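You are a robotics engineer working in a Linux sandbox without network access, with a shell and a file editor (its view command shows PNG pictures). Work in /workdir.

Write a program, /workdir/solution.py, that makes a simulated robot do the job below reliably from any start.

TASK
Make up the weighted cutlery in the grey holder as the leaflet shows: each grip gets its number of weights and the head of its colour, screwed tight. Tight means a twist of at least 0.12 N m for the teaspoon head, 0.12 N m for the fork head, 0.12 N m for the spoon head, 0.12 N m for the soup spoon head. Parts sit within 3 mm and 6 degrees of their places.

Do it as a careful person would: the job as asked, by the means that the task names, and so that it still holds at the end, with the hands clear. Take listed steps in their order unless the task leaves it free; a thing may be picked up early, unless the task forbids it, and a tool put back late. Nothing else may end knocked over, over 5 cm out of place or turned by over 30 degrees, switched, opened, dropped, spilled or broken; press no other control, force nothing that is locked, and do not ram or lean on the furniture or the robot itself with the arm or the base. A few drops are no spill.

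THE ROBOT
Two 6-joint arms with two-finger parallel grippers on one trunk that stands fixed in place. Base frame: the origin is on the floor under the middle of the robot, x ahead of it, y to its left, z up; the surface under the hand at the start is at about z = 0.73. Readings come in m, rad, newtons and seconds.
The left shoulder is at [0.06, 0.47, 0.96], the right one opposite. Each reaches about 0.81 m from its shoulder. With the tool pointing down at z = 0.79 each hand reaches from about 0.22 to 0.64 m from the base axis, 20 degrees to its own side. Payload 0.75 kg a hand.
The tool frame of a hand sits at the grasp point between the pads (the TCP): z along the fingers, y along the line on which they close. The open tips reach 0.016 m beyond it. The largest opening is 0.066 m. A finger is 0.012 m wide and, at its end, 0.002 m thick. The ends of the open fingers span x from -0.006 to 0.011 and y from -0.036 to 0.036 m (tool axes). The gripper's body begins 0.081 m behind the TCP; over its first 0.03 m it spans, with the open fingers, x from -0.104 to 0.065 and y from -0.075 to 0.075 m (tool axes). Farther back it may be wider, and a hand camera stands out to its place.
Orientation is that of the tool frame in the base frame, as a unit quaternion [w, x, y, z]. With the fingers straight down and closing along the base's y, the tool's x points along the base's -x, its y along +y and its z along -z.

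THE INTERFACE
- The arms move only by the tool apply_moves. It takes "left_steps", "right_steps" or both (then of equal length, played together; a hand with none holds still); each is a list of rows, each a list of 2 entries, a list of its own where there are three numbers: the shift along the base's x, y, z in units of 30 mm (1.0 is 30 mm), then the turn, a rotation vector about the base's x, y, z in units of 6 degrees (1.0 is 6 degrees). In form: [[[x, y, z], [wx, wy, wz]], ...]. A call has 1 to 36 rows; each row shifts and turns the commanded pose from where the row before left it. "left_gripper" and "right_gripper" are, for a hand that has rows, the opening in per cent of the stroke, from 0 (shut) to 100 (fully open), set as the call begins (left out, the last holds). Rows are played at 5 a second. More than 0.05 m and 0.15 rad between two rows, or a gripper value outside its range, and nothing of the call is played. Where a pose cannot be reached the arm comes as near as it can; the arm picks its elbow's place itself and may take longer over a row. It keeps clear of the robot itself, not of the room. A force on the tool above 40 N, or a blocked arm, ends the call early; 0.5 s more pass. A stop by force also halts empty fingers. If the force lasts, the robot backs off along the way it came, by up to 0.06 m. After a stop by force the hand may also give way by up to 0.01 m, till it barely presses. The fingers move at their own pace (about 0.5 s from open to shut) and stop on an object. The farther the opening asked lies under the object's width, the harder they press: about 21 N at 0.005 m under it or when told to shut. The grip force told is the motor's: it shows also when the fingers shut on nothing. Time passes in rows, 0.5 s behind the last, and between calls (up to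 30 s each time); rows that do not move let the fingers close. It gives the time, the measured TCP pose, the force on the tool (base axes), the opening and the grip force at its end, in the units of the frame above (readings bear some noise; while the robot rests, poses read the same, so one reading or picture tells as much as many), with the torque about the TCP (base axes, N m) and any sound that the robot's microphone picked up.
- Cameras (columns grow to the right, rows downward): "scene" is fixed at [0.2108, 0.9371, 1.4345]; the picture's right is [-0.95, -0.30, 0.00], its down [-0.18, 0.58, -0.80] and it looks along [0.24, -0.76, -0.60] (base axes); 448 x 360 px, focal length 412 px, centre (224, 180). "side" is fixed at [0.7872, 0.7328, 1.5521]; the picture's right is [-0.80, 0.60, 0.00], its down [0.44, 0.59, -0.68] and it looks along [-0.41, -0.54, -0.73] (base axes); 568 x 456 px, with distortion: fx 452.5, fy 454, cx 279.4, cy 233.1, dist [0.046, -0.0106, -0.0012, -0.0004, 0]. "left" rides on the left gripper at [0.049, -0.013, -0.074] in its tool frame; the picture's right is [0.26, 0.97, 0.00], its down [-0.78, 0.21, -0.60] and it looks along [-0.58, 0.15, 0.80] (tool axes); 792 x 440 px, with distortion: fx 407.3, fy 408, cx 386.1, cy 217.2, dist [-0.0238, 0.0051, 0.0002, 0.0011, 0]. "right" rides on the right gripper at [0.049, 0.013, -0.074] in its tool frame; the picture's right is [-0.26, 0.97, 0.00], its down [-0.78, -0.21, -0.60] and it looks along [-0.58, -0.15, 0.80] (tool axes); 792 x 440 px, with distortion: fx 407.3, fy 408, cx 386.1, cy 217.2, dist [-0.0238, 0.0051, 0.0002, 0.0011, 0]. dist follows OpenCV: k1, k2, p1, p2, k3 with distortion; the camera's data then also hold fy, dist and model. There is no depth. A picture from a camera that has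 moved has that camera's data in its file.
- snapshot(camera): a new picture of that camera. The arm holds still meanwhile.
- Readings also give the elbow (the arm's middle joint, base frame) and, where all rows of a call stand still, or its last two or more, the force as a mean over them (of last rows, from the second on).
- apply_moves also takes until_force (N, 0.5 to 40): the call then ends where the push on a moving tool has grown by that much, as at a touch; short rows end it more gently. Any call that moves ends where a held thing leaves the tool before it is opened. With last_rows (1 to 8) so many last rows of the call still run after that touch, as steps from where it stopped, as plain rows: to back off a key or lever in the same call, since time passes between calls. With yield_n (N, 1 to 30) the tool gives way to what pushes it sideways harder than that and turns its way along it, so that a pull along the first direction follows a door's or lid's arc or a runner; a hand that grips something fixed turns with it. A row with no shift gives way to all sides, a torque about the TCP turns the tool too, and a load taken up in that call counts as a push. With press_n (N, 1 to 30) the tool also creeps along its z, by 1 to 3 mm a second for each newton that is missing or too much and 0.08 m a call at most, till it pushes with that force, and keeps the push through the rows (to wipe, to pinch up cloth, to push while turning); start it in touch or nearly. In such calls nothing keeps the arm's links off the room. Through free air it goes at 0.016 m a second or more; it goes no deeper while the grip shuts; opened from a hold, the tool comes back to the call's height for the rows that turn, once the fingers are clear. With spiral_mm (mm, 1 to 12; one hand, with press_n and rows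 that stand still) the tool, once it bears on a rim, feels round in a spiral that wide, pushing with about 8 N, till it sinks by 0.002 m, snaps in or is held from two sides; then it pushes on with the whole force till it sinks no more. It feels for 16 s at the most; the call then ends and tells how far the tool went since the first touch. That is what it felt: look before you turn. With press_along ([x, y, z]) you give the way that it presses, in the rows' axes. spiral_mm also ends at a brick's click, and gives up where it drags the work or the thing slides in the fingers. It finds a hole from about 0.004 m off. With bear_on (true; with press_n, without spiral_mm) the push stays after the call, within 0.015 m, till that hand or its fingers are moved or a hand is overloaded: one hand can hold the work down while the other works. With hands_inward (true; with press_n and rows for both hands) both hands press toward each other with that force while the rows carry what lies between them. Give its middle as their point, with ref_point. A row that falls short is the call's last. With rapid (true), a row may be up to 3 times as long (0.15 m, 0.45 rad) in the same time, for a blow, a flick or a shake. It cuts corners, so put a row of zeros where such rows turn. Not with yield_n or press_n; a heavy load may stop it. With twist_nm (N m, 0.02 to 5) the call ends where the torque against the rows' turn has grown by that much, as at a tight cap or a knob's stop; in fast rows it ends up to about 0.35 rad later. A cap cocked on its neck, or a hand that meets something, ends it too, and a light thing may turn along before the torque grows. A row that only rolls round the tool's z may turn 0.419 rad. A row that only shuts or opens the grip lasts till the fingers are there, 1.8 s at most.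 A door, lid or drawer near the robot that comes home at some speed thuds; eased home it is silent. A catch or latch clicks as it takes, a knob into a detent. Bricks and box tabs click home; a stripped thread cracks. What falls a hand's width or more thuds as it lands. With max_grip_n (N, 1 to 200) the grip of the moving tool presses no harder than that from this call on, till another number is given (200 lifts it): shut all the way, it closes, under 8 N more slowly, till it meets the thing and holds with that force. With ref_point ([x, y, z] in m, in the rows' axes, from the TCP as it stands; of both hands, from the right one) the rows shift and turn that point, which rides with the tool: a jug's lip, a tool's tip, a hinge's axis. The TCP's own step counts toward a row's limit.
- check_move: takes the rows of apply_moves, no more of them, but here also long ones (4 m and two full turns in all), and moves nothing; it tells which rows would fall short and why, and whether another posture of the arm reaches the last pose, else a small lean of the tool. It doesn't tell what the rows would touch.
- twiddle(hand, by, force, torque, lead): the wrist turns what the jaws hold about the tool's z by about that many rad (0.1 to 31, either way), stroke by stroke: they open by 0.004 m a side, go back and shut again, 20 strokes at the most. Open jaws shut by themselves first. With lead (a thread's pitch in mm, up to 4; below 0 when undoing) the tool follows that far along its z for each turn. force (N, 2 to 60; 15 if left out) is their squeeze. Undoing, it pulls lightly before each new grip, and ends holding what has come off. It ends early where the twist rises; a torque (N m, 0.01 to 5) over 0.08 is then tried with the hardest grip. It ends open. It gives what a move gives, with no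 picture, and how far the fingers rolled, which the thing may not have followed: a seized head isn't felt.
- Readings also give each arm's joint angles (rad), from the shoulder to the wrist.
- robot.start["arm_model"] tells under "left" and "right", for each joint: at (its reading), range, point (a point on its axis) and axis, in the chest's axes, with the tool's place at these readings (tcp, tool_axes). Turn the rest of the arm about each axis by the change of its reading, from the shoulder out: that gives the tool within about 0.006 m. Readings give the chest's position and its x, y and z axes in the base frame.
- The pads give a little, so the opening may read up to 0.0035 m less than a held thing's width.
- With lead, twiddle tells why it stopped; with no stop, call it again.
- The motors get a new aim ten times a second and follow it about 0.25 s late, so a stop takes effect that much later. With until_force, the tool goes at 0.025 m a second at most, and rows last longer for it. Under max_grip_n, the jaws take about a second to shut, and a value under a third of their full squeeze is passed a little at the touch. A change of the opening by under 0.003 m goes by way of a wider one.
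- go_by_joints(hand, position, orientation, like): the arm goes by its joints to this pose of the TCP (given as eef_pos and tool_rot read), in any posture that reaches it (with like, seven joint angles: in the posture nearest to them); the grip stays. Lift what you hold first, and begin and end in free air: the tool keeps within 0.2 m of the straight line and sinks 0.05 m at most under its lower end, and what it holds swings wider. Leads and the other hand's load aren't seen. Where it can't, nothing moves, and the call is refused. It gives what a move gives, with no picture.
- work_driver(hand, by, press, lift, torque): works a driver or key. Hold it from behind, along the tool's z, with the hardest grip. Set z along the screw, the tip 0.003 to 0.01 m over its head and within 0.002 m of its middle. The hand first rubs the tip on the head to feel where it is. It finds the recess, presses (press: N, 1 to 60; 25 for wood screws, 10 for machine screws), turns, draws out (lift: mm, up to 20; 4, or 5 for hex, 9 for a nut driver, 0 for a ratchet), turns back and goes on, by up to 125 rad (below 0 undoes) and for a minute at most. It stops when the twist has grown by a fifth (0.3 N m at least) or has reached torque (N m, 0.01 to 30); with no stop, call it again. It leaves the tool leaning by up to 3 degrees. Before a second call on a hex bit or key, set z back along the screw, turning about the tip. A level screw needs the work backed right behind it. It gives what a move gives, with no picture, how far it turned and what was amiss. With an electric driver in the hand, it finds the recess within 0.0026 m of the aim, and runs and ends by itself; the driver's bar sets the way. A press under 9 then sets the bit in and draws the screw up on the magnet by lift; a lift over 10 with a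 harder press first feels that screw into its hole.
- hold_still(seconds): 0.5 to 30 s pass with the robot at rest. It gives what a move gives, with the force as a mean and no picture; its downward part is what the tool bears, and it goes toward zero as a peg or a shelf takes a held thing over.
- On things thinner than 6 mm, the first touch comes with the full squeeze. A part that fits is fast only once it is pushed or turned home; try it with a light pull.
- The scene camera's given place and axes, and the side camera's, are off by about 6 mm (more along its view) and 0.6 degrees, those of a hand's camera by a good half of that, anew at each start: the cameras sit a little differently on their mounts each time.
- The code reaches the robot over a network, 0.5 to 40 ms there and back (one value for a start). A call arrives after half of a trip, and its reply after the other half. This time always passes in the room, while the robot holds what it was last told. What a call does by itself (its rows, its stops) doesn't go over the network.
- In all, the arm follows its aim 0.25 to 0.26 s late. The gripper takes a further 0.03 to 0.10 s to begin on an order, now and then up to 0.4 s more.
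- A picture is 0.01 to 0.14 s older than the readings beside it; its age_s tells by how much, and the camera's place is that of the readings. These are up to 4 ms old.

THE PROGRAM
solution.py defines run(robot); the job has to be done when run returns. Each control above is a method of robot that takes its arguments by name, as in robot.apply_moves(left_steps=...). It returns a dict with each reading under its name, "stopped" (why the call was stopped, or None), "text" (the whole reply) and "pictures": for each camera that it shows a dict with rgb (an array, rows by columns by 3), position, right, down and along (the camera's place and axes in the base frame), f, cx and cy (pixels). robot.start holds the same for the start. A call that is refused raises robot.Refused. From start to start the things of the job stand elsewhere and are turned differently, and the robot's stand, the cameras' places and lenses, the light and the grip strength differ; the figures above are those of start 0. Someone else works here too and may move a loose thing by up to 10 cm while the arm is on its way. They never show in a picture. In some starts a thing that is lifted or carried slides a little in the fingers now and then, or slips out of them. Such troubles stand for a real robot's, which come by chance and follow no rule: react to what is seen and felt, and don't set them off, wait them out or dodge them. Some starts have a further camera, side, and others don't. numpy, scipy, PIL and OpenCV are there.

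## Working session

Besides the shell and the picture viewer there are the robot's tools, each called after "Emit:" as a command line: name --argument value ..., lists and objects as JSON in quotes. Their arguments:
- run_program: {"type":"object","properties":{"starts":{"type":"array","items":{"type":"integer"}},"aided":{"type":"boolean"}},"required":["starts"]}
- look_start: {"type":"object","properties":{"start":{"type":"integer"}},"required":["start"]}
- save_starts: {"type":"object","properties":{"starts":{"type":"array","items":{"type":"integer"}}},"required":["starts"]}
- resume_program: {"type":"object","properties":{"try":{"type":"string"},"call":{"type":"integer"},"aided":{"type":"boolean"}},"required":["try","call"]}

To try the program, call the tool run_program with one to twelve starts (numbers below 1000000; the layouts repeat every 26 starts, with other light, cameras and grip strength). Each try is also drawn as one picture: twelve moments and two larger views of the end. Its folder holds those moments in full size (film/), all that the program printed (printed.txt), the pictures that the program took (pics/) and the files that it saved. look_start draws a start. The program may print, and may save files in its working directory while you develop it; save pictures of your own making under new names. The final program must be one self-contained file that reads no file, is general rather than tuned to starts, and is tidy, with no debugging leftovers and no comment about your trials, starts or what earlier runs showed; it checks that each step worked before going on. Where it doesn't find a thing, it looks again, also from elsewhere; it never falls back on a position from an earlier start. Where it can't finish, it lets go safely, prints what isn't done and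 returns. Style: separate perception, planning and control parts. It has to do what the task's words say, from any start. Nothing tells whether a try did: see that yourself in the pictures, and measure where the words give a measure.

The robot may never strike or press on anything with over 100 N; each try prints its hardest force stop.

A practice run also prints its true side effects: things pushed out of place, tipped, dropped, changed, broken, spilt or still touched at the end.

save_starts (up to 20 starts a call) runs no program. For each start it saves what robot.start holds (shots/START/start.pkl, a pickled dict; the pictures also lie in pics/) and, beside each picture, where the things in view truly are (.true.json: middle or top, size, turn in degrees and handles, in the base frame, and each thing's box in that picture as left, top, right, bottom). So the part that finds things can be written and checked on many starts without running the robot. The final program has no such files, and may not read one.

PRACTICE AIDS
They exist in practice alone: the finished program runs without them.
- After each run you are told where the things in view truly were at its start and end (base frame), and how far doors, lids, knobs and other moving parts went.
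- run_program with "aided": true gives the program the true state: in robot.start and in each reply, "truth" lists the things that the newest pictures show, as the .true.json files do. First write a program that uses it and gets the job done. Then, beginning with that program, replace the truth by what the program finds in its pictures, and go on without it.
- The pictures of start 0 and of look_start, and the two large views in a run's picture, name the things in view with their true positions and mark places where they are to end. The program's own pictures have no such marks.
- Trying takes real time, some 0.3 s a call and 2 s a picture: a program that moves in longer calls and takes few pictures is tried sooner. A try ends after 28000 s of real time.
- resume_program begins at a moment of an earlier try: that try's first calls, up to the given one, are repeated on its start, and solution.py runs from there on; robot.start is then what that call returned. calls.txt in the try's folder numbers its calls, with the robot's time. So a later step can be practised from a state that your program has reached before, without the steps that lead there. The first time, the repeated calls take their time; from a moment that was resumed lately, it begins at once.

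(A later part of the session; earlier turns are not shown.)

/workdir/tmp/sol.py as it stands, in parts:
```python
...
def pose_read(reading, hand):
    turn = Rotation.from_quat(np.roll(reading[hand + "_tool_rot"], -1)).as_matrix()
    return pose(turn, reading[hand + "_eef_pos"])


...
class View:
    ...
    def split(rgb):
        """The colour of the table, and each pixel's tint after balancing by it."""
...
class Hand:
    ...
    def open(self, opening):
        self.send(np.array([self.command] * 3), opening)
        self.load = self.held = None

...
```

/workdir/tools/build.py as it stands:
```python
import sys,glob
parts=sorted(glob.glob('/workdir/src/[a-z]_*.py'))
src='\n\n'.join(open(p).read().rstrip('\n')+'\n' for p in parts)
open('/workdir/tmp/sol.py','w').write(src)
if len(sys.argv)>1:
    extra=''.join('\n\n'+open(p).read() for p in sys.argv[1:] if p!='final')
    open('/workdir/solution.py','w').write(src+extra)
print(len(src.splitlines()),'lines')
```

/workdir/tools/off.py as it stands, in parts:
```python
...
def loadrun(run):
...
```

Emit:
run_program --starts '[1,6,8,22,11,13,14,15]' --aided true

```text
start 1: the program ran to its end; ended at 515 s after 300 calls; force stops 0; side effects: none; picture: runs/015_start1/film.png
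truly, at the start (base frame, m): cutlery grip middle [0.43, 0.33, 0.784], turned 118.0 degrees; grip weight middle [0.683, -0.28, 0.74], turned -88.0 degrees; cutlery grip middle [0.347, 0.186, 0.784], turned -10.0 degrees; grip weight middle [0.575, 0.088, 0.74], turned 152.0 degrees; grip weight middle [0.456, -0.213, 0.74], turned -68.0 degrees; cutlery grip middle [0.397, 0.059, 0.784], turned -133.0 degrees; grip weight middle [0.481, 0.282, 0.74], turned -14.0 degrees; grip weight middle [0.442, -0.418, 0.74], turned -167.0 degrees; grip weight middle [0.522, 0.16, 0.74], turned 100.0 degrees; cutlery grip middle [0.455, 0.034, 0.784], turned -41.0 degrees; grip weight middle [0.401, -0.018, 0.74], turned 16.0 degrees; grip weight middle [0.639, 0.205, 0.74], turned -143.0 degrees; grip weight middle [0.586, -0.169, 0.74], turned -162.0 degrees; grip weight middle [0.638, 0.402, 0.74], turned -55.0 degrees; teaspoon head middle [0.398, -0.187, 0.781], turned -124.0 degrees; fork head middle [0.634, -0.252, 0.799], turned -90.0 degrees
truly, at the end (base frame, m): cutlery grip middle [0.52, 0.024, 0.792], turned 0.0 degrees; grip weight middle [0.683, -0.28, 0.74], turned -88.0 degrees; cutlery grip middle [0.52, -0.042, 0.792], turned 0.0 degrees; grip weight middle [0.575, 0.088, 0.74], turned 152.0 degrees; grip weight middle [0.456, -0.213, 0.74], turned -68.0 degrees; cutlery grip middle [0.52, -0.108, 0.792], turned 180.0 degrees; grip weight middle [0.346, 0.075, 0.74], turned 123.0 degrees; grip weight middle [0.442, -0.418, 0.74], turned -167.0 degrees; grip weight middle [0.522, 0.16, 0.74], turned 100.0 degrees; cutlery grip middle [0.52, -0.173, 0.792], turned -90.0 degrees; grip weight middle [0.401, -0.018, 0.74], turned 16.0 degrees; grip weight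 middle [0.334, -0.084, 0.74], turned 137.0 degrees; grip weight middle [0.311, 0.006, 0.74], turned -121.0 degrees; grip weight middle [0.52, 0.024, 0.754], turned -129.0 degrees; teaspoon head middle [0.398, -0.187, 0.781], turned -124.0 degrees; fork head middle [0.634, -0.252, 0.799], turned -90.0 degrees
Stopped: things have shifted by the brass weight
Not done: the green grip has 0 of 2 weights; the blue grip has 0 of 3 weights; the red grip has 0 of 4 weights; the yellow head is not screwed tight; the green head is not screwed tight; the blue head is not screwed tight; the red head is not screwed tight
real 834 cpu 82 mem 215 setbacks 9

start 6: the program ran to its end; ended at 8357 s after 3604 calls; force stops 0; side effects: none; picture: runs/015_start6/film.png
truly, at the start (base frame, m): cutlery grip middle [0.397, 0.319, 0.784], turned 174.0 degrees; grip weight middle [0.666, -0.207, 0.74], turned -81.0 degrees; cutlery grip middle [0.397, 0.401, 0.784], turned -22.0 degrees; grip weight middle [0.469, 0.256, 0.74], turned 149.0 degrees; grip weight middle [0.358, -0.053, 0.74], turned 84.0 degrees; cutlery grip middle [0.333, 0.023, 0.784], turned 167.0 degrees; grip weight middle [0.543, 0.056, 0.74], turned -87.0 degrees; grip weight middle [0.339, -0.253, 0.74], turned -36.0 degrees; grip weight middle [0.54, 0.354, 0.74], turned -81.0 degrees; cutlery grip middle [0.526, 0.204, 0.784], turned 103.0 degrees; grip weight middle [0.627, -0.212, 0.74], turned 34.0 degrees; grip weight middle [0.308, 0.276, 0.74], turned -150.0 degrees; grip weight middle [0.538, -0.056, 0.74], turned 155.0 degrees; grip weight middle [0.495, 0.427, 0.74], turned -11.0 degrees; teaspoon head middle [0.389, 0.028, 0.781], turned -105.0 degrees; fork head middle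 [0.527, -0.186, 0.799], turned -83.0 degrees
truly, at the end (base frame, m): cutlery grip middle [0.471, 0.124, 0.792], turned 90.0 degrees; grip weight middle [0.47, -0.073, 0.774], turned -56.0 degrees; cutlery grip middle [0.47, 0.058, 0.792], turned -90.0 degrees; grip weight middle [0.471, -0.009, 0.754], turned -39.0 degrees; grip weight middle [0.47, -0.008, 0.794], turned 177.0 degrees; cutlery grip middle [0.47, -0.008, 0.792], turned 178.0 degrees; grip weight middle [0.471, -0.009, 0.774], turned -14.0 degrees; grip weight middle [0.47, -0.074, 0.814], turned -11.0 degrees; grip weight middle [0.47, 0.057, 0.754], turned -147.0 degrees; cutlery grip middle [0.47, -0.074, 0.792], turned 90.0 degrees; grip weight middle [0.471, -0.074, 0.794], turned 18.0 degrees; grip weight middle [0.47, 0.059, 0.774], turned -121.0 degrees; grip weight middle [0.469, -0.075, 0.754], turned 57.0 degrees; grip weight middle [0.471, 0.125, 0.754], turned -44.0 degrees; teaspoon head middle [0.389, 0.028, 0.781], turned -105.0 degrees; fork head middle [0.527, -0.186, 0.799], turned -83.0 degrees
Stopped: the blue head does not come up tight
Not done: the yellow head is not screwed tight; the green head is not screwed tight; the blue head is not screwed tight; the red head is not screwed tight
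real 11999 cpu 145 mem 262 setbacks 9

start 8: the program ran to its end; ended at 627 s after 368 calls; force stops 0; side effects: none; picture: runs/015_start8/film.png
truly, at the start (base frame, m): cutlery grip middle [0.506, 0.358, 0.784], turned 97.0 degrees; grip weight middle [0.236, 0.068, 0.74], turned 32.0 degrees; cutlery grip middle [0.314, 0.46, 0.784], turned -116.0 degrees; grip weight middle [0.348, 0.151, 0.74], turned -178.0 degrees; grip weight middle [0.34, 0.238, 0.74], turned -41.0 degrees; cutlery grip middle [0.469, 0.457, 0.784], turned -107.0 degrees; grip weight middle [0.582, 0.279, 0.74], turned -92.0 degrees; grip weight middle [0.304, -0.166, 0.74], turned -26.0 degrees; grip weight middle [0.234, 0.172, 0.74], turned -124.0 degrees; cutlery grip middle [0.575, 0.36, 0.784], turned 39.0 degrees; grip weight middle [0.439, -0.056, 0.74], turned 120.0 degrees; grip weight middle [0.534, 0.273, 0.74], turned 59.0 degrees; grip weight middle [0.512, -0.234, 0.74], turned 48.0 degrees; grip weight middle [0.568, 0.611, 0.74], turned -123.0 degrees; teaspoon head middle [0.345, 0.098, 0.744], turned -96.0 degrees; fork head middle [0.569, -0.062, 0.799], turned -91.0 degrees
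truly, at the end (base frame, m): cutlery grip middle [0.47, 0.224, 0.792], turned 90.0 degrees; grip weight middle [0.471, 0.025, 0.754], turned 104.0 degrees; cutlery grip middle [0.471, 0.158, 0.792], turned -90.0 degrees; grip weight middle [0.469, 0.092, 0.794], turned -104.0 degrees; grip weight middle [0.47, 0.092, 0.754], turned 33.0 degrees; cutlery grip middle [0.47, 0.092, 0.792], turned -90.0 degrees; grip weight middle [0.47, 0.026, 0.774], turned 12.0 degrees; grip weight middle [0.469, 0.092, 0.774], turned 72.0 degrees; cutlery grip middle [0.47, 0.026, 0.792], turned 90.0 degrees; grip weight middle [0.439, -0.056, 0.74], turned 120.0 degrees; grip weight middle [0.471, 0.159, 0.774], turned 79.0 degrees; grip weight middle [0.469, 0.025, 0.794], turned -178.0 degrees; grip weight middle [0.469, 0.223, 0.754], turned -124.0 degrees; teaspoon head middle [0.345, 0.098, 0.744], turned -96.0 degrees; fork head middle [0.569, -0.062, 0.799], turned -91.0 degrees; spoon head middle [0.476, -0.302, 0.79], turned 110.0 degrees
Stopped: things have shifted by the brass weight
Not done: the red grip has 3 of 4 weights; the yellow head is not screwed tight; the green head is not screwed tight; the blue head is not screwed tight; the red head is not screwed tight
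real 1015 cpu 88 mem 216 setbacks 13

start 22: the program ran to its end; ended at 2130 s after 1244 calls; force stops 0; side effects: none; picture: runs/015_start22/film.png
truly, at the start (base frame, m): cutlery grip middle [0.288, 0.464, 0.784], turned 11.0 degrees; grip weight middle [0.387, 0.222, 0.74], turned 126.0 degrees; cutlery grip middle [0.347, 0.439, 0.784], turned 170.0 degrees; grip weight middle [0.558, 0.258, 0.74], turned 94.0 degrees; grip weight middle [0.386, 0.013, 0.74], turned -153.0 degrees; cutlery grip middle [0.589, 0.576, 0.784], turned 129.0 degrees; grip weight middle [0.58, 0.139, 0.74], turned 34.0 degrees; grip weight middle [0.394, -0.216, 0.74], turned -42.0 degrees; grip weight middle [0.511, 0.179, 0.74], turned 72.0 degrees; cutlery grip middle [0.501, 0.329, 0.784], turned -103.0 degrees; grip weight middle [0.354, 0.104, 0.74], turned -35.0 degrees; grip weight middle [0.444, 0.498, 0.74], turned -36.0 degrees; grip weight middle [0.533, 0.017, 0.74], turned -93.0 degrees; grip weight middle [0.7, 0.315, 0.74], turned -168.0 degrees; teaspoon head middle [0.662, -0.296, 0.781], turned 0.0 degrees; fork head middle [0.563, -0.115, 0.799], turned -102.0 degrees
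truly, at the end (base frame, m): cutlery grip middle [0.47, 0.174, 0.792], turned 0.0 degrees; cutlery grip middle [0.47, 0.108, 0.792], turned 180.0 degrees; grip weight middle [0.471, 0.107, 0.754], turned 148.0 degrees; grip weight middle [0.47, -0.023, 0.774], turned -144.0 degrees; cutlery grip middle [0.47, 0.042, 0.792], turned -2.0 degrees; grip weight middle [0.47, 0.041, 0.774], turned -37.0 degrees; grip weight middle [0.469, -0.024, 0.814], turned -126.0 degrees; grip weight middle [0.47, -0.025, 0.754], turned -45.0 degrees; cutlery grip middle [0.47, -0.025, 0.792], turned 90.0 degrees; grip weight middle [0.47, 0.041, 0.794], turned -23.0 degrees; grip weight middle [0.469, -0.025, 0.794], turned -172.0 degrees; grip weight middle [0.47, 0.042, 0.754], turned -129.0 degrees; teaspoon head middle [0.662, -0.296, 0.781], turned 0.0 degrees; fork head middle [0.563, -0.115, 0.799], turned -102.0 degrees; spoon head middle [0.47, 0.042, 0.892], turned -29.0 degrees; soup spoon head middle [0.44, -0.142, 0.786], turned 94.0 degrees
Stopped: the blue head does not come up tight
Not done: the yellow head is not screwed tight; the green head is not screwed tight; the blue head is not screwed tight; the red head is not screwed tight
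real 2711 cpu 111 mem 215 setbacks 9

start 11: the program ran to its end; ended at 430 s after 232 calls; force stops 0; side effects: none; picture: runs/015_start11/film.png
truly, at the start (base frame, m): cutlery grip middle [0.581, -0.022, 0.784], turned -34.0 degrees; grip weight middle [0.338, -0.052, 0.74], turned 52.0 degrees; cutlery grip middle [0.482, 0.19, 0.784], turned -166.0 degrees; grip weight middle [0.553, 0.13, 0.74], turned -90.0 degrees; grip weight middle [0.378, -0.323, 0.74], turned -176.0 degrees; cutlery grip middle [0.579, 0.483, 0.784], turned 32.0 degrees; grip weight middle [0.529, 0.082, 0.74], turned -92.0 degrees; grip weight middle [0.331, -0.491, 0.74], turned 61.0 degrees; grip weight middle [0.447, 0.439, 0.74], turned -29.0 degrees; cutlery grip middle [0.622, 0.309, 0.784], turned 146.0 degrees; grip weight middle [0.351, 0.056, 0.74], turned 18.0 degrees; grip weight middle [0.38, -0.101, 0.74], turned 72.0 degrees; grip weight middle [0.525, -0.065, 0.74], turned 12.0 degrees; grip weight middle [0.347, 0.005, 0.74], turned 25.0 degrees; teaspoon head middle [0.565, -0.413, 0.781], turned -116.0 degrees; fork head middle [0.562, -0.121, 0.799], turned -107.0 degrees
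truly, at the end (base frame, m): cutlery grip middle [0.47, 0.074, 0.792], turned 1.0 degrees; grip weight middle [0.338, -0.052, 0.74], turned 52.0 degrees; cutlery grip middle [0.47, 0.008, 0.792], turned -180.0 degrees; grip weight middle [0.553, 0.13, 0.74], turned -90.0 degrees; grip weight middle [0.378, -0.323, 0.74], turned -176.0 degrees; cutlery grip middle [0.47, -0.058, 0.792], turned 0.0 degrees; grip weight middle [0.529, 0.082, 0.74], turned -92.0 degrees; grip weight middle [0.331, -0.491, 0.74], turned 61.0 degrees; grip weight middle [0.47, 0.073, 0.754], turned -100.0 degrees; cutlery grip middle [0.47, -0.124, 0.792], turned 0.0 degrees; grip weight middle [0.351, 0.056, 0.74], turned 18.0 degrees; grip weight middle [0.38, -0.101, 0.74], turned 72.0 degrees; grip weight middle [0.266, 0.042, 0.74], turned 152.0 degrees; grip weight middle [0.347, 0.005, 0.74], turned 25.0 degrees; teaspoon head middle [0.565, -0.413, 0.781], turned -116.0 degrees; fork head middle [0.265, -0.097, 0.792], turned -31.0 degrees
Stopped: things have shifted by the brass weight
Not done: the green grip has 0 of 2 weights; the blue grip has 0 of 3 weights; the red grip has 0 of 4 weights; the yellow head is not screwed tight; the green head is not screwed tight; the blue head is not screwed tight; the red head is not screwed tight
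real 708 cpu 79 mem 224 setbacks 8

start 13: the program ran to its end; ended at 2554 s after 1419 calls; force stops 0; side effects: none; picture: runs/015_start13/film.png
truly, at the start (base frame, m): cutlery grip middle [0.523, 0.191, 0.784], turned -49.0 degrees; grip weight middle [0.391, -0.17, 0.74], turned 39.0 degrees; cutlery grip middle [0.573, 0.399, 0.784], turned 120.0 degrees; grip weight middle [0.565, 0.084, 0.74], turned 48.0 degrees; grip weight middle [0.53, -0.062, 0.74], turned 88.0 degrees; cutlery grip middle [0.389, 0.335, 0.784], turned -157.0 degrees; grip weight middle [0.528, 0.111, 0.74], turned -111.0 degrees; grip weight middle [0.48, -0.155, 0.74], turned 108.0 degrees; grip weight middle [0.611, 0.118, 0.74], turned 166.0 degrees; cutlery grip middle [0.607, 0.244, 0.784], turned 7.0 degrees; grip weight middle [0.368, -0.093, 0.74], turned 119.0 degrees; grip weight middle [0.518, 0.292, 0.74], turned 2.0 degrees; grip weight middle [0.349, 0.115, 0.74], turned -80.0 degrees; grip weight middle [0.592, 0.184, 0.74], turned 175.0 degrees; teaspoon head middle [0.63, 0.048, 0.781], turned -179.0 degrees; fork head middle [0.545, -0.122, 0.799], turned -82.0 degrees
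truly, at the end (base frame, m): cutlery grip middle [0.47, 0.174, 0.792], turned 0.0 degrees; grip weight middle [0.469, -0.024, 0.794], turned 56.0 degrees; cutlery grip middle [0.47, 0.108, 0.792], turned 90.0 degrees; grip weight middle [0.47, 0.042, 0.794], turned -10.0 degrees; cutlery grip middle [0.47, 0.042, 0.792], turned 178.0 degrees; grip weight middle [0.47, 0.041, 0.774], turned 169.0 degrees; grip weight middle [0.471, 0.109, 0.774], turned -163.0 degrees; cutlery grip middle [0.47, -0.024, 0.792], turned -90.0 degrees; grip weight middle [0.47, -0.025, 0.754], turned 157.0 degrees; grip weight middle [0.469, 0.173, 0.754], turned -13.0 degrees; grip weight middle [0.47, 0.041, 0.754], turned -30.0 degrees; grip weight middle [0.471, 0.108, 0.754], turned 146.0 degrees; teaspoon head middle [0.268, 0.078, 0.781], turned 21.0 degrees; fork head middle [0.327, -0.002, 0.792], turned 38.0 degrees; spoon head middle [0.47, 0.042, 0.892], turned 11.0 degrees; soup spoon head middle [0.723, -0.227, 0.786], turned 56.0 degrees
Stopped: the blue head does not come up tight
Not done: the yellow head is not screwed tight; the green head is not screwed tight; the blue head is not screwed tight; the red head is not screwed tight
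real 3358 cpu 123 mem 245 setbacks 9

start 14: the program ran to its end; ended at 2191 s after 1263 calls; force stops 0; side effects: none; picture: runs/015_start14/film.png
truly, at the start (base frame, m): cutlery grip middle [0.508, 0.523, 0.784], turned 158.0 degrees; grip weight middle [0.573, 0.016, 0.74], turned -83.0 degrees; cutlery grip middle [0.549, 0.111, 0.784], turned 35.0 degrees; grip weight middle [0.415, 0.286, 0.74], turned -50.0 degrees; grip weight middle [0.297, -0.233, 0.74], turned 105.0 degrees; cutlery grip middle [0.329, 0.226, 0.784], turned 94.0 degrees; grip weight middle [0.562, 0.06, 0.74], turned 93.0 degrees; grip weight middle [0.602, 0.09, 0.74], turned -97.0 degrees; grip weight middle [0.526, 0.173, 0.74], turned -34.0 degrees; cutlery grip middle [0.67, 0.266, 0.784], turned 99.0 degrees; grip weight middle [0.679, -0.292, 0.74], turned -67.0 degrees; grip weight middle [0.556, 0.392, 0.74], turned -11.0 degrees; grip weight middle [0.304, -0.116, 0.74], turned -28.0 degrees; grip weight middle [0.428, 0.418, 0.74], turned -156.0 degrees; teaspoon head middle [0.422, -0.159, 0.781], turned 73.0 degrees; fork head middle [0.514, -0.184, 0.799], turned -76.0 degrees
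truly, at the end (base frame, m): cutlery grip middle [0.47, 0.124, 0.792], turned 180.0 degrees; grip weight middle [0.469, -0.007, 0.774], turned -35.0 degrees; cutlery grip middle [0.47, 0.058, 0.792], turned 90.0 degrees; grip weight middle [0.469, 0.058, 0.774], turned -76.0 degrees; grip weight middle [0.47, -0.073, 0.794], turned 80.0 degrees; cutlery grip middle [0.47, -0.008, 0.792], turned -1.0 degrees; grip weight middle [0.47, -0.075, 0.754], turned -64.0 degrees; grip weight middle [0.469, -0.008, 0.794], turned -87.0 degrees; grip weight middle [0.469, -0.008, 0.754], turned -80.0 degrees; cutlery grip middle [0.47, -0.074, 0.792], turned 0.0 degrees; grip weight middle [0.469, 0.058, 0.754], turned -36.0 degrees; grip weight middle [0.47, -0.074, 0.774], turned -103.0 degrees; grip weight middle [0.469, 0.124, 0.754], turned 169.0 degrees; teaspoon head middle [0.422, -0.159, 0.781], turned 73.0 degrees; fork head middle [0.47, 0.058, 0.894], turned -89.0 degrees; spoon head middle [0.437, -0.273, 0.79], turned 179.0 degrees
Stopped: the green head does not come up tight
Not done: the yellow head is not screwed tight; the green head is not screwed tight; the blue head is not screwed tight; the red head is not screwed tight
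real 2759 cpu 119 mem 224 setbacks 12

start 15: the program ran to its end; ended at 7618 s after 3289 calls; force stops 0; side effects: none; picture: runs/015_start15/film.png
truly, at the start (base frame, m): cutlery grip middle [0.499, 0.295, 0.784], turned -31.0 degrees; grip weight middle [0.751, -0.274, 0.74], turned -32.0 degrees; cutlery grip middle [0.592, -0.014, 0.784], turned -29.0 degrees; grip weight middle [0.539, -0.009, 0.74], turned 172.0 degrees; grip weight middle [0.602, -0.107, 0.74], turned -156.0 degrees; cutlery grip middle [0.653, 0.407, 0.784], turned 38.0 degrees; grip weight middle [0.504, 0.147, 0.74], turned -164.0 degrees; grip weight middle [0.53, -0.409, 0.74], turned 160.0 degrees; grip weight middle [0.631, 0.356, 0.74], turned 68.0 degrees; cutlery grip middle [0.365, 0.116, 0.784], turned 143.0 degrees; grip weight middle [0.393, -0.065, 0.74], turned -47.0 degrees; grip weight middle [0.607, 0.21, 0.74], turned -180.0 degrees; grip weight middle [0.566, -0.515, 0.74], turned -2.0 degrees; grip weight middle [0.381, 0.334, 0.74], turned -19.0 degrees; teaspoon head middle [0.382, -0.117, 0.781], turned 43.0 degrees; fork head middle [0.48, -0.28, 0.799], turned -92.0 degrees
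truly, at the end (base frame, m): cutlery grip middle [0.47, 0.074, 0.792], turned 0.0 degrees; cutlery grip middle [0.47, 0.008, 0.792], turned 0.0 degrees; grip weight middle [0.471, -0.058, 0.774], turned 20.0 degrees; grip weight middle [0.471, -0.125, 0.814], turned -170.0 degrees; cutlery grip middle [0.47, -0.058, 0.792], turned -1.0 degrees; grip weight middle [0.471, -0.058, 0.754], turned 112.0 degrees; grip weight middle [0.47, -0.124, 0.774], turned -165.0 degrees; cutlery grip middle [0.47, -0.125, 0.792], turned 180.0 degrees; grip weight middle [0.469, -0.058, 0.794], turned 155.0 degrees; grip weight middle [0.47, 0.009, 0.774], turned 170.0 degrees; grip weight middle [0.471, -0.125, 0.794], turned 20.0 degrees; grip weight middle [0.471, 0.007, 0.754], turned 162.0 degrees; teaspoon head middle [0.382, -0.117, 0.781], turned 43.0 degrees; fork head middle [0.48, -0.28, 0.799], turned -92.0 degrees; spoon head middle [0.47, -0.058, 0.892], turned -105.0 degrees; soup spoon head middle [0.366, -0.179, 0.786], turned 151.0 degrees
Stopped: the blue head does not come up tight
Not done: the yellow head is not screwed tight; the green head is not screwed tight; the blue head is not screwed tight; the red head is not screwed tight
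real 10643 cpu 138 mem 254 setbacks 13
```

```bash
cd /workdir && grep -n "on_blue" -A42 runs/015_start22/notes.txt | cut -c1-220 | head -60; echo; grep -n "on_blue" -A22 runs/015_start6/notes.txt | cut -c1-220 | head -30
```

```text
190:[426] CHECKPOINT on_blue
191-[426] strokes left 50 35 -30
192-[428] gap 7.214 False
193-[431]   shut 0.0266 [-0.4   0.56  0.1  -1.01  0.91 -1.15]
194-[432]   stroke 65 of 65 sunk 0 [-0.    0.33  0.09 -0.08  1.95 -1.56] [3.4, -5.6, -3.0] [0.02, 0.1, 0.13] []
195-[435]   shut 0.0263 [-0.45  0.55  0.2  -0.81  0.91 -0.79]
196-[436]   stroke 65 of 65 sunk 0.3601 [ 0.08  0.42  0.19  0.41  1.94 -0.81] [3.7, -6.1, -3.6] [0.03, -0.09, 0.16] []
197-[439]   shut 0.0264 [-0.5   0.7  -0.06 -1.13  1.64 -1.32]
198-[440]   stroke 65 of 65 sunk 0.7213 [ 0.46  0.26 -0.06  0.22  1.65 -1.54] [3.8, -6.4, -4.2] [0.03, -0.21, 0.12] []
199-[443]   shut 0.0265 [-0.36  0.58 -0.   -0.83  1.73 -0.37]
200-[444]   stroke 65 of 65 sunk 1.082 [ 0.21  0.33 -0.   -0.88  2.04 -0.38] [3.6, -5.1, -3.4] [-0.02, -0.16, 0.12] []
201-[447]   shut 0.0262 [-0.46  0.71 -0.16 -1.43  1.34 -0.5 ]
202-[448]   stroke 65 of 65 sunk 1.442 [ 0.28  0.2  -0.16 -0.28  2.26 -0.71] [3.3, -5.1, -5.0] [0.02, -0.19, 0.06] []
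203-[451]   shut 0.0266 [-0.47  0.43  0.04 -0.93  1.74  0.55]
204-[452]   stroke 65 of 65 sunk 1.802 [ 0.01  0.01  0.04 -0.27  1.75  0.06] [5.6, -5.8, -4.1] [0.02, -0.15, 0.14] []
205-[455]   shut 0.0265 [-0.3   0.59  0.14 -0.41  1.21  0.61]
206-[456]   stroke 65 of 65 sunk 2.163 [ 0.09 -0.06  0.14  0.02  1.83  0.52] [4.2, -5.4, -2.5] [0.07, -0.07, 0.16] []
207-[459]   shut 0.0266 [-0.37  0.67  0.26 -1.22  1.41  1.08]
208-[460]   stroke 65 of 65 sunk 2.526 [0.04 0.12 0.26 0.11 2.01 0.78] [4.1, -6.2, -3.3] [0.0, -0.1, 0.17] []
209-[464]   shut 0.0265 [-1.09  0.31 -0.26  0.49 -0.65 -0.48]
210-[465]   stroke 65 of 65 sunk 2.889 [-0.07  0.45 -0.26 -1.15  1.07 -0.56] [3.7, -5.9, -5.0] [0.02, -0.14, 0.14] []
211-[469]   shut 0.0265 [-0.79  0.52 -0.46  0.7  -0.86 -0.22]
212-[470]   stroke 64 of 65 sunk 3.248 [ 0.07  0.41 -0.46 -1.65  1.48 -0.39] [1.9, -4.0, -3.6] [-0.08, -0.09, 0.07] []
213-[474]   shut 0.0268 [-0.58  0.36 -0.54  0.29  0.05  0.64]
214-[475]   stroke 64 of 65 sunk 3.605 [-0.2   0.37 -0.55 -0.64  1.3   0.76] [4.3, -6.9, -3.9] [-0.09, -0.1, 0.18] []
215-[478]   shut 0.0264 [-0.2   0.62  0.19 -0.53  2.03  0.32]
216-[479]   stroke 65 of 65 sunk 3.961 [-0.04  0.02  0.19  0.33  2.56 -0.17] [3.7, -5.3, -3.4] [0.07, 0.0, 0.14] []
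217-[482]   shut 0.0267 [-0.2   0.62  0.19  0.07  2.33  0.18]
218-[483]   stroke 65 of 65 sunk 4.322 [-0.21  0.18  0.18  0.22  2.54  0.1 ] [3.0, -5.7, -3.9] [0.06, 0.01, 0.19] []
219-[487]   shut 0.0264 [-0.9   0.75 -0.35  0.87  0.66 -0.48]
220-[488]   stroke 64 of 65 sunk 4.684 [-0.22  0.49 -0.36 -1.35  1.89 -0.34] [6.3, -7.2, -3.7] [-0.09, -0.1, 0.14] []
221-[492]   shut 0.0266 [-0.81  0.57 -0.73  0.37 -0.02 -0.82]
222-[493]   stroke 64 of 65 sunk 5.042 [-0.04  0.4  -0.73 -1.05  1.48 -0.68] [2.7, -5.5, -3.9] [0.08, 0.05, 0.14] []
223-[497]   shut 0.0267 [-0.79  0.52 -0.45  0.58  0.06  0.74]
224-[498]   stroke 64 of 65 sunk 5.4 [-0.22  0.49 -0.46 -0.45  1.39  0.96] [3.9, -6.3, -3.2] [-0.05, -0.07, 0.16] []
225-[502]   shut 0.0268 [-1.12  0.2  -0.42  0.88 -0.22 -0.51]
226-[503] STOP stopped in row 9 (left hand): the torque grew by the amount asked; the commanded pose is now the measured one
227-[503]   stroke 37 of 65 sunk 5.757 [-1.61  0.29 -0.43 -1.75  2.62  0.26] [-2.0, 4.7, -1.7] [-0.21, -0.13, -0.13] []
228-[508]   shut 0.0264 [ 1.79  0.24  0.34  0.58 -1.1  -0.18]
229-[509] STOP stopped in row 3 (left hand): the torque grew by the amount asked; the commanded pose is now the measured one
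230-[509]   stroke 2 of 65 sunk 5.965 [ 0.75  0.4   0.34  0.62 -2.07  2.29] [-5.2, 9.6, -1.5] [-0.16, -0.06, -0.07] []
231-[513] gap 1.888 True
232-[517]   shut 0.0267 [ 0.21  0.01 -0.12  1.55 -0.83 -0.53]

186:[410] CHECKPOINT on_blue
187-[410] strokes right 46 35 -25
188-[414] gap 7.644 False
189-[418]   shut 0.0266 [-0.22  0.14  0.23 -0.31 -0.86 -1.73]
190-[419]   stroke 60 of 60 sunk 0 [ 0.13  0.44  0.23 -0.79  0.94 -1.94] [-4.2, -10.6, -1.1] [0.04, -0.19, 0.1] []
191-[423]   shut 0.0268 [-0.26  0.29  0.22 -0.43 -0.46 -2.01]
192-[424]   stroke 60 of 60 sunk 0.3337 [ 0.46  0.31  0.22 -0.99  0.52 -2.2 ] [-2.5, -9.5, -1.4] [0.16, -0.29, 0.11] []
193-[428]   shut 0.0266 [-0.45  0.23  0.37 -1.31 -0.96 -2.86]
194-[429]   stroke 60 of 60 sunk 0.6687 [ 0.37  0.6   0.37 -1.2   0.83 -2.57] [-3.9, -10.6, -1.5] [0.08, -0.25, 0.15] []
195-[433]   shut 0.0265 [-0.14  0.13 -0.3   0.22 -2.09 -1.38]
196-[434]   stroke 59 of 60 sunk 1.004 [-0.05  0.32 -0.3  -0.77  0.26 -1.72] [-6.2, -11.0, 0.6] [-0.02, -0.02, 0.12] []
197-[438]   shut 0.0265 [ 0.06  0.26  0.08 -0.69 -0.56 -0.89]
198-[439]   stroke 60 of 60 sunk 1.335 [ 0.19  0.42  0.08 -0.97  1.25 -1.21] [-3.8, -8.2, 0.0] [0.02, -0.15, 0.09] []
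199-[443]   shut 0.0264 [-0.25  0.56  0.01 -1.33 -0.85 -2.87]
200-[444]   stroke 60 of 60 sunk 1.667 [ 0.27  0.35  0.01 -1.57  1.55 -2.97] [-3.8, -7.5, -0.7] [0.13, -0.23, 0.07] []
201-[448]   shut 0.0265 [-0.    0.23 -0.07 -0.25 -0.47 -2.3 ]
202-[449]   stroke 60 of 60 sunk 2 [ 0.41  0.32 -0.07 -0.67  0.44 -2.33] [-3.6, -9.4, -0.9] [0.09, -0.3, 0.13] []
203-[453]   shut 0.0263 [-0.04 -0.16 -0.03  0.48 -0.39  0.15]
204-[454]   stroke 60 of 60 sunk 2.332 [ 0.03  0.19 -0.03 -0.27  0.55 -0.1 ] [-4.4, -10.3, 1.3] [0.0, -0.16, 0.11] []
205-[458]   shut 0.0265 [-0.04  0.07  0.15 -0.34  0.23 -0.94]
206-[459]   stroke 60 of 60 sunk 2.664 [ 0.32  0.12  0.15  0.03  0.53 -0.97] [-4.7, -10.3, -0.4] [0.11, -0.15, 0.14] []
207-[463]   shut 0.0265 [-0.06  0.11  0.12  0.83 -1.08 -1.21]
208-[464]   stroke 60 of 60 sunk 2.997 [ 0.07  0.18  0.12 -0.27  0.33 -1.53] [-4.9, -10.3, 1.3] [-0.07, -0.11, 0.1] []
```

```bash
cd /workdir && cat > tmp/t1.py <<'EOF'
from off import *
for run in sys.argv[1:]:
    L,X=loadrun(run); last=None; n=0
    N=open(f'/workdir/runs/{run}/notes.txt').read().splitlines()
    k0=int([l for l in N if 'CHECKPOINT on_' in l][0].split(']')[0][1:])
    print(run,'from',k0,'grip force',[l['left_grip_force'] for l in L[k0:k0+12]],[l['right_grip_force'] for l in L[k0:k0+12]])
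    out=[]
    for i,l in enumerate(L[k0-3:k0+260],k0-3):
        if l['call']=='snapshot':
            T=[t for t in l['truth'] if 'head' in t['name'] and t['centre'][2]>.85]
            out.append(f"<{i} {[(np.round(t['centre'][2],4),t['yaw']) for t in T]}>")
        if 'twist_nm' in l['kw']:
            h='left' if 'left_steps' in l['kw'] else 'right'
            P=pose_read(l,h); tq=np.array(l[h+'_torque']); tq0=np.array(L[i-1][h+'_torque'])
            out.append(f"{tq@P[:3,2]:.2f}{'*' if l['stopped'] else ''}")
    print(' '.join(out))
EOF
./py tmp/t1.py 015_start22 015_start6 015_start13 015_start14 015_start15; for r in 22 6 13 14 15; do grep -E "gap|strokes" runs/015_start$r/notes.txt | head -6 | tr '\n' ';'; echo; done
```

```text
015_start22 from 426 grip force [0.0, 0.0, 0.0, 0.0, 0.0, 33.5, 32.8, 0.1, 0.2, 32.2, 32.8, 0.1] [0.0, 0.0, 0.0, 0.1, 0.0, 0.1, 0.1, 0.0, 0.0, 0.0, 0.1, 0.0]
<426 []> <428 []> -0.11 -0.05 0.02 -0.03 0.05 -0.02 -0.03 -0.07 -0.02 -0.06 -0.14 -0.04 -0.09 -0.11 -0.06 -0.11 -0.07* -0.08* <513 []> -0.00* -0.04* <527 []> -0.22 -0.02* -0.02* <549 []> -0.02* -0.06* <567 []> -0.24 -0.06* -0.04* <590 []> -0.29 -0.03* -0.03* <613 []> -0.21 -0.04* -0.04* -0.05* <644 []> 0.01* -0.04* <662 []> 0.00* -0.01* <677 []> -0.07*
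015_start6 from 410 grip force [0.1, 0.1, 0.1, 0.1, 0.1, 0.1, 0.0, 0.1, 0.0, 0.0, 0.1, 0.1] [0.1, 0.0, 0.1, 0.0, 0.0, 0.0, 0.0, 0.2, 33.3, 32.6, 0.0, 0.1]
<410 []> <414 []> 0.01 0.11 0.02 -0.09 -0.01 0.10 0.05 -0.03 0.02 -0.08 0.03 0.00 -0.07 -0.11 -0.10 -0.05 -0.03 -0.03* -0.01* <509 []> -0.13 -0.16 -0.15 -0.14 -0.13 -0.22 -0.17 -0.20 -0.18 -0.13 -0.08 -0.14 -0.14 -0.20 -0.23 <589 []> -0.18 -0.18 -0.20 -0.01 -0.24 -0.23 -0.12 -0.20 -0.19 -0.19 -0.20 -0.19 -0.19 -0.22 -0.12 -0.18
015_start13 from 442 grip force [0.1, 0.0, 0.0, 0.1, 0.0, 0.0, 0.1, 0.0, 0.0, 32.5, 33.7, 0.1] [0.1, 0.1, 0.1, 0.0, 0.0, 0.0, 0.0, 0.0, 0.1, 0.0, 0.0, 0.1]
<442 []> <447 []> -0.10 -0.03 -0.03 -0.07 -0.03 -0.07 -0.06 -0.07 -0.08 -0.09 -0.08 -0.09 -0.10 -0.08 -0.03 -0.00 -0.01* -0.19 -0.20 -0.01* 0.02* <566 []> -0.21 -0.02* -0.04* <589 []> -0.18 -0.24 -0.24 0.05* -0.24 -0.08* 0.03* <635 []> -0.14 -0.00* 0.00* <658 []> -0.22 0.02* -0.03* <679 []> -0.04* -0.20 -0.00*
015_start14 from 413 grip force [0.1, 0.0, 0.0, 0.1, 0.1, 0.0, 0.1, 32.6, 32.8, 0.0, 0.1, 32.4] [0.1, 0.1, 0.1, 0.0, 0.0, 0.0, 0.1, 0.1, 0.1, 0.1, 0.1, 0.0]
<413 [(np.float64(0.899), -119.0)]> <417 [(np.float64(0.899), -119.0)]> -0.04 -0.10 -0.15 -0.10 -0.06 -0.09 -0.10 0.02 -0.08 -0.06 -0.12 -0.07 -0.13 -0.02 -0.14 0.00* 0.04* <506 [(np.float64(0.894), -90.0)]> -0.17 -0.01* -0.01* <528 [(np.float64(0.894), -90.0)]> -0.21 -0.03* -0.01* <550 [(np.float64(0.894), -89.0)]> 0.00* -0.22 0.01* 0.03* <578 [(np.float64(0.894), -89.0)]> -0.03* -0.03* <595 [(np.float64(0.894), -89.0)]> 0.01* -0.04* <611 [(np.float64(0.894), -88.0)]> -0.02* -0.03* <627 [(np.float64(0.894), -90.0)]> -0.01* -0.21 -0.23 -0.12 -0.03* -0.03* <671 [(np.float64(0.894), -89.0)]>
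015_start15 from 430 grip force [0.2, 0.1, 0.1, 0.2, 0.2, 0.1, 0.1, 0.0, 0.0, 0.0, 0.0, 0.2] [0.1, 0.0, 0.1, 0.0, 0.0, 0.1, 0.1, 32.6, 32.7, 0.0, 0.0, 33.5]
<430 [(np.float64(0.898), -132.0)]> <434 [(np.float64(0.898), -132.0)]> -0.03 -0.07 -0.04 0.12 0.10 0.12 0.10 0.18 0.13 0.13 0.15 0.18 0.20 0.16 0.06 0.05* -0.08 -0.09 -0.09 -0.05 -0.07 -0.07 -0.02* -0.13 -0.20 -0.11 -0.10 -0.15 -0.11 -0.13 <593 [(np.float64(0.892), -104.0)]> -0.12 -0.12 -0.10 -0.08 -0.11 -0.14 -0.04* -0.13 -0.17 -0.12 -0.06* -0.12 -0.15 -0.16 <668 [(np.float64(0.892), -104.0)]> -0.15 -0.14 -0.07 -0.16
[426] strokes left 50 35 -30;[428] gap 7.214 False;[513] gap 1.888 True;[527] gap 1.751 True;[549] gap 1.96 True;[565] strokes left 50 35 -30;
[410] strokes right 46 35 -25;[414] gap 7.644 False;[509] gap 1.892 True;[589] gap 2.134 False;[673] gap 2.015 False;[762] strokes right 46 35 -25;
[442] strokes left 50 35 -30;[447] gap 7.48 False;[566] gap 1.813 True;[589] gap 1.67 True;[635] gap 1.645 True;[656] strokes left 50 35 -30;
[413] strokes left 50 40 -30;[417] gap 7.796 False;[506] gap 2.311 True;[528] gap 2.283 True;[550] gap 2.253 True;[576] strokes left 50 40 -30;
[430] strokes right 46 30 -40;[434] gap 7.807 False;[593] gap 1.614 False;[668] gap 1.631 False;[738] gap 1.594 False;[810] strokes right 46 30 -40;
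```

```bash
cd /workdir && for r in 1 8 11 13 14 15; do echo "== $r"; grep -E "SETBACK|MISSING|STOP" runs/015_start$r/notes.txt | grep -v "torque grew" | cut -c1-110 | head -7; done; grep -E "PLAN|SETBACK" runs/015_start1/notes.txt | cut -c1-120 | tail -24 | head -12
```

```text
== 1
[163] SETBACK things have shifted by the brass weight None
[188] SETBACK things have shifted by the brass weight None
[227] SETBACK the brass weight does not go in None
[242] SETBACK things have shifted by the brass weight None
[275] SETBACK the brass weight does not go in None
[290] SETBACK things have shifted by the brass weight None
[292] SETBACK things have shifted by the brass weight None
== 8
[166] SETBACK the brass weight is not where it was [0.53 0.27 0.74]
[282] SETBACK things have shifted by the brass weight None
[284] SETBACK things have shifted by the brass weight None
[286] SETBACK things have shifted by the brass weight None
[309] SETBACK things have shifted by the brass weight None
[350] SETBACK things have shifted by the brass weight None
[352] SETBACK things have shifted by the brass weight None
== 11
[214] SETBACK things have shifted by the brass weight None
[216] SETBACK things have shifted by the brass weight None
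[218] SETBACK things have shifted by the brass weight None
[220] SETBACK things have shifted by the brass weight None
[222] SETBACK things have shifted by the brass weight None
[224] SETBACK things have shifted by the brass weight None
[226] SETBACK things have shifted by the brass weight None
== 13
[57] SETBACK the brass weight is not where it was [0.56 0.09 0.74]
[656] SETBACK the blue head does not come up tight None
[814] SETBACK the blue head does not come up tight None
[899] SETBACK the blue head does not come up tight None
[1042] SETBACK the blue head does not come up tight None
[1116] SETBACK the blue head does not come up tight None
[1182] SETBACK the blue head does not come up tight None
== 14
[56] SETBACK things have shifted by the brass weight None
[58] SETBACK things have shifted by the brass weight None
[244] SETBACK the brass weight is not where it was [0.52 0.17 0.74]
[366] SETBACK things have shifted by the brass weight None
[576] SETBACK the green head does not come up tight None
[669] SETBACK the green head does not come up tight None
[775] SETBACK the green head does not come up tight None
== 15
[39] SETBACK things have shifted by the brass weight None
[184] SETBACK things have shifted by the brass weight None
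[232] SETBACK things have shifted by the brass weight None
[234] SETBACK things have shifted by the brass weight None
[383] SETBACK things have shifted by the brass weight None
[810] SETBACK the blue head does not come up tight None
[1105] SETBACK the blue head does not come up tight None
[57] PLAN yellow grip [0.43 0.33] left lean 30 direct
[81] PLAN green grip [0.35 0.18] right lean 38 direct
[106] PLAN blue grip [0.4  0.06] right lean 20 direct
[131] PLAN red grip [0.45 0.03] right lean 20 direct
[158] PLAN brass weight [0.64 0.4 ] left lean 30 direct
[163] SETBACK things have shifted by the brass weight None
[163] PLAN brass weight [0.64 0.4 ] left lean 30 direct
[184] PLAN brass weight [0.48 0.28] left lean 38 direct
[188] SETBACK things have shifted by the brass weight None
[188] PLAN brass weight [0.48 0.27] left lean 38 direct
[227] SETBACK the brass weight does not go in None
[238] PLAN brass weight [0.64 0.2 ] left lean 38 direct
```

```bash
cd /workdir && sed -n '/^\[184\]/,/^\[300\]/p' runs/015_start1/notes.txt | cut -c1-170 | head -48; ls runs/015_start1/ck_* runs/015_start11/ck_* | tr '\n' ' '; tail -22 runs/015_start11/notes.txt | cut -c1-150 | head -8
```

```text
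[184] CHECKPOINT weight_yellow1
[184] PLAN brass weight [0.48 0.28] left lean 38 direct
[188] SETBACK things have shifted by the brass weight None
[188] PLAN brass weight [0.48 0.27] left lean 38 direct
[191] arrive [-0.2   0.32  0.32 -0.35 -1.24 -0.54]
[193] pick brass weight [ 0.15  0.19  0.11  0.67  0.24 -0.15] width 0.0141
[195] held [-0.16  0.56  0.12  0.52 -0.48 -0.19]
[199] held [ 0.22  0.98 -0.21  0.15 -0.1  -0.24]
[199] anchor [ 0.07  0.24 -0.09  0.3  -0.32 -0.11] [ 0.    0.01 -0.03 -0.13 -0.26 -0.12]
[200] arrive [0.24 0.15 0.52 1.3  0.98 9.86]
[207] in 0.3013 7.196 [ 4.59 -1.72  1.2 ] [-0.43 -0.44  0.65] [-3.1, 3.9, 15.8]
[210] held [ 0.27 -1.32 -0.24 -1.35 -0.22 -0.31]
[210] anchor [ 0.02  0.17  0.63  0.09 -0.36 -0.14] [ 0.   -0.01 -0.03  0.05 -0.11  0.04]
[211] arrive [ 0.03  0.1   0.52  2.16 -0.56 10.48]
[216] in 0.616 7.536 [ 3.12 -2.97  1.54] [-0.38  0.11  0.26] [0.1, -0.4, 12.5]
[219] held [ 0.17 -1.03 -0.14 -0.35 -0.03 -0.27]
[219] anchor [-0.06  0.01  0.81 -0.35 -0.47 -0.11] [-0.01 -0.02 -0.02  0.2  -0.06  0.07]
[220] arrive [ 0.39  0.14  0.21 -0.22 -1.71  9.76]
[226] in 0.514 7.865 [ 4.36 -3.24  1.87] [-0.02 -0.25  0.22] [-3.9, 4.9, 12.3]
[227] SETBACK the brass weight does not go in None
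[231] held [ 0.51 -2.07 -0.45 -0.42 -0.12 -0.44]
[232] arrive [-0.07 -0.42 -0.25 -0.29 -1.9   5.63]
[235] in 2.234 1.017 [-2.45 -1.99  1.02] [-0.12  0.41  0.43] [0.1, 0.4, 13.0]
[236] open []
[238] confirm brass weight True [ 0.01  0.02 -0.   -0.6  -5.05  0.07]
[238] PLAN brass weight [0.64 0.2 ] left lean 38 direct
[242] SETBACK things have shifted by the brass weight None
[242] PLAN brass weight [0.64 0.2 ] left lean 38 direct
[245] arrive [ 0.17  0.03  0.43  1.15 -1.26  1.24]
[247] pick brass weight [ 0.23  0.04  0.57  1.14 -0.39 -0.09] width 0.0143
[249] held [-0.16  0.42  0.07  0.24 -0.17 -1.22]
[253] held [ 0.03  1.34 -0.06  0.32 -0.13 -0.75]
[253] anchor [-0.07  0.14  0.57 -0.01 -0.04 -0.08] [ 0.03  0.   -0.06 -0.02  0.18  0.04]
[254] arrive [ 0.29  0.03  0.28 -0.78 -1.04  8.97]
[258] in 0.3642 7.408 [ 3.81 -3.97  1.41] [ 0.05 -0.98 -0.03] [-0.2, 0.5, 13.2]
[261] held [ 0.14 -1.17 -0.18 -0.14 -0.04 -0.09]
[261] anchor [-0.06  0.1   0.46 -0.05 -0.01 -0.16] [ 0.02 -0.   -0.05  0.02 -0.02  0.18]
[262] arrive [ 0.18 -0.03  0.22 -0.58 -2.08 11.23]
[266] in 0.3123 8.241 [ 5.08 -3.57  2.24] [ 0.22 -1.06 -0.14] [-4.6, 3.6, 13.2]
[269] held [ 0.25  0.35 -0.25 -0.04 -0.05 -0.25]
[269] anchor [-0.08  0.03  0.43 -0.31 -0.24 -0.14] [ 0.01 -0.01 -0.05  0.1   0.21  0.24]
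[270] arrive [ 0.2  -0.06  0.22  0.56  1.13  8.57]
[274] in 0.3109 7.815 [ 4.56 -2.69  1.82] [-0.81 -0.45  0.6 ] [-3.2, 4.5, 13.9]
[275] SETBACK the brass weight does not go in None
[279] held [ 0.07 -0.46 -0.11 -0.15 -0.03 -0.21]
[280] arrive [ 0.1  -0.11  0.29 -0.07  0.02  4.97]
[283] in 1.906 1.658 [ 0.82 -1.88  1.66] [ 0.01 -0.    0.34] [-3.9, 6.8, 8.2]
[284] open []
runs/015_start1/ck_grip1.pkl runs/015_start1/ck_grip2.pkl runs/015_start1/ck_grip3.pkl runs/015_start1/ck_grip4.pkl runs/015_start1/ck_survey.pkl runs/015_start1/ck_weight_yellow1.pkl runs/015_start11/ck_grip1.pkl runs/015_start11/ck_grip2.pkl runs/015_start11/ck_grip3.pkl runs/015_start11/ck_grip4.pkl runs/015_start11/ck_survey.pkl runs/015_start11/ck_weight_yellow1.pkl [204] anchor [ 0.15  0.01  0.31 -0.1  -0.18 -0.13] [-0.03  0.    0.01 -0.04  0.04 -0.06]
[205] arrive [-0.2  -0.64  0.22  1.77 -0.28 12.8 ]
[208] in 0.3025 1.023 [-0.64 -0.03 -4.98] [0.35 0.43 0.23] [-3.1, 3.2, 0.1]
[209] open [': thud']
[210] CHECKPOINT weight_yellow1
[210] PLAN brass weight [0.56 0.13] left lean 30 direct
[214] SETBACK things have shifted by the brass weight None
[214] PLAN brass weight [0.56 0.13] left lean 30 direct
```

```bash
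cd /workdir && cat tmp/v1.py && ./py tmp/v1.py 015_start1 188 199 210 253 && cat > tmp/t2.py <<'EOF'
from off import *
L,X=loadrun('015_start1')
for i in range(199,210):
    l=L[i]; print(i,l['call'],np.array(l['left_eef_pos'])*1000,np.array(l['left_force']),np.array(l['left_joint angles']))
print([(t['name'],t['centre'],t.get('size')) for t in L[199]['truth'] if t['name']=='cutlery grip'])
EOF
./py tmp/t2.py
```

```text
from off import *
run=sys.argv[1]; calls=[int(a) for a in sys.argv[2:]]
L,X=loadrun(run)
calls=[max(k for k in range(1,c+1) if L[k]['call']=='snapshot') for c in calls]
sheet([pic(L[c])[1]['rgb'] for c in calls],2 if len(calls)<7 else 3,'/workdir/tmp/v.png',1 if len(calls)<7 else 0.75,calls); print(calls)
[188, 199, 210, 253]
199 snapshot [521.7 -32.4 875.9] [ 1.2 -1.1  1.7] [ 0.85  0.91  0.    0.87 -0.13  0.75  0.22]
200 apply_moves [524.  -32.1 868.7] [ 7.4 -9.6 -1.5] [ 0.85  0.9   0.    0.9  -0.15  0.7   0.24]
201 apply_moves [522.7 -33.3 869.2] [ 5.7 -7.1 -2.2] [ 0.85  0.9   0.    0.9  -0.14  0.7   0.24]
202 apply_moves [524.  -32.3 870.1] [ 3.5 -2.6 -1.5] [ 0.85  0.9   0.    0.9  -0.15  0.7   0.25]
203 apply_moves [522.9 -34.6 870.9] [ 2.7 -3.  -1.9] [ 0.85  0.9   0.    0.9  -0.14  0.69  0.24]
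204 apply_moves [523.7 -33.7 871. ] [ 7.1 -7.2 -1.5] [ 0.85  0.9   0.    0.9  -0.15  0.69  0.24]
205 apply_moves [524.9 -33.9 867.1] [-4.4  5.2  8. ] [ 0.85  0.91  0.    0.9  -0.15  0.69  0.24]
206 apply_moves [525.6 -34.3 867. ] [-1.   2.9 12.6] [ 0.85  0.92  0.    0.9  -0.16  0.69  0.24]
207 apply_moves [527.2 -34.6 865.9] [-3.1  3.9 15.8] [ 0.85  0.92  0.    0.89 -0.16  0.68  0.24]
208 apply_moves [528.8 -36.8 874.9] [ 3.9 -4.4 -2.2] [ 0.85  0.92  0.    0.85 -0.16  0.72  0.25]
209 apply_moves [523.1 -33.1 876.6] [ 7.5 -9.4 -1.7] [ 0.85  0.9   0.    0.89 -0.14  0.72  0.23]
[('cutlery grip', [0.52, 0.024, 0.792], [0.028, 0.028, 0.108]), ('cutlery grip', [0.52, -0.042, 0.792], [0.028, 0.028, 0.108]), ('cutlery grip', [0.52, -0.108, 0.792], [0.028, 0.028, 0.108]), ('cutlery grip', [0.52, -0.173, 0.792], [0.028, 0.028, 0.108])]
```

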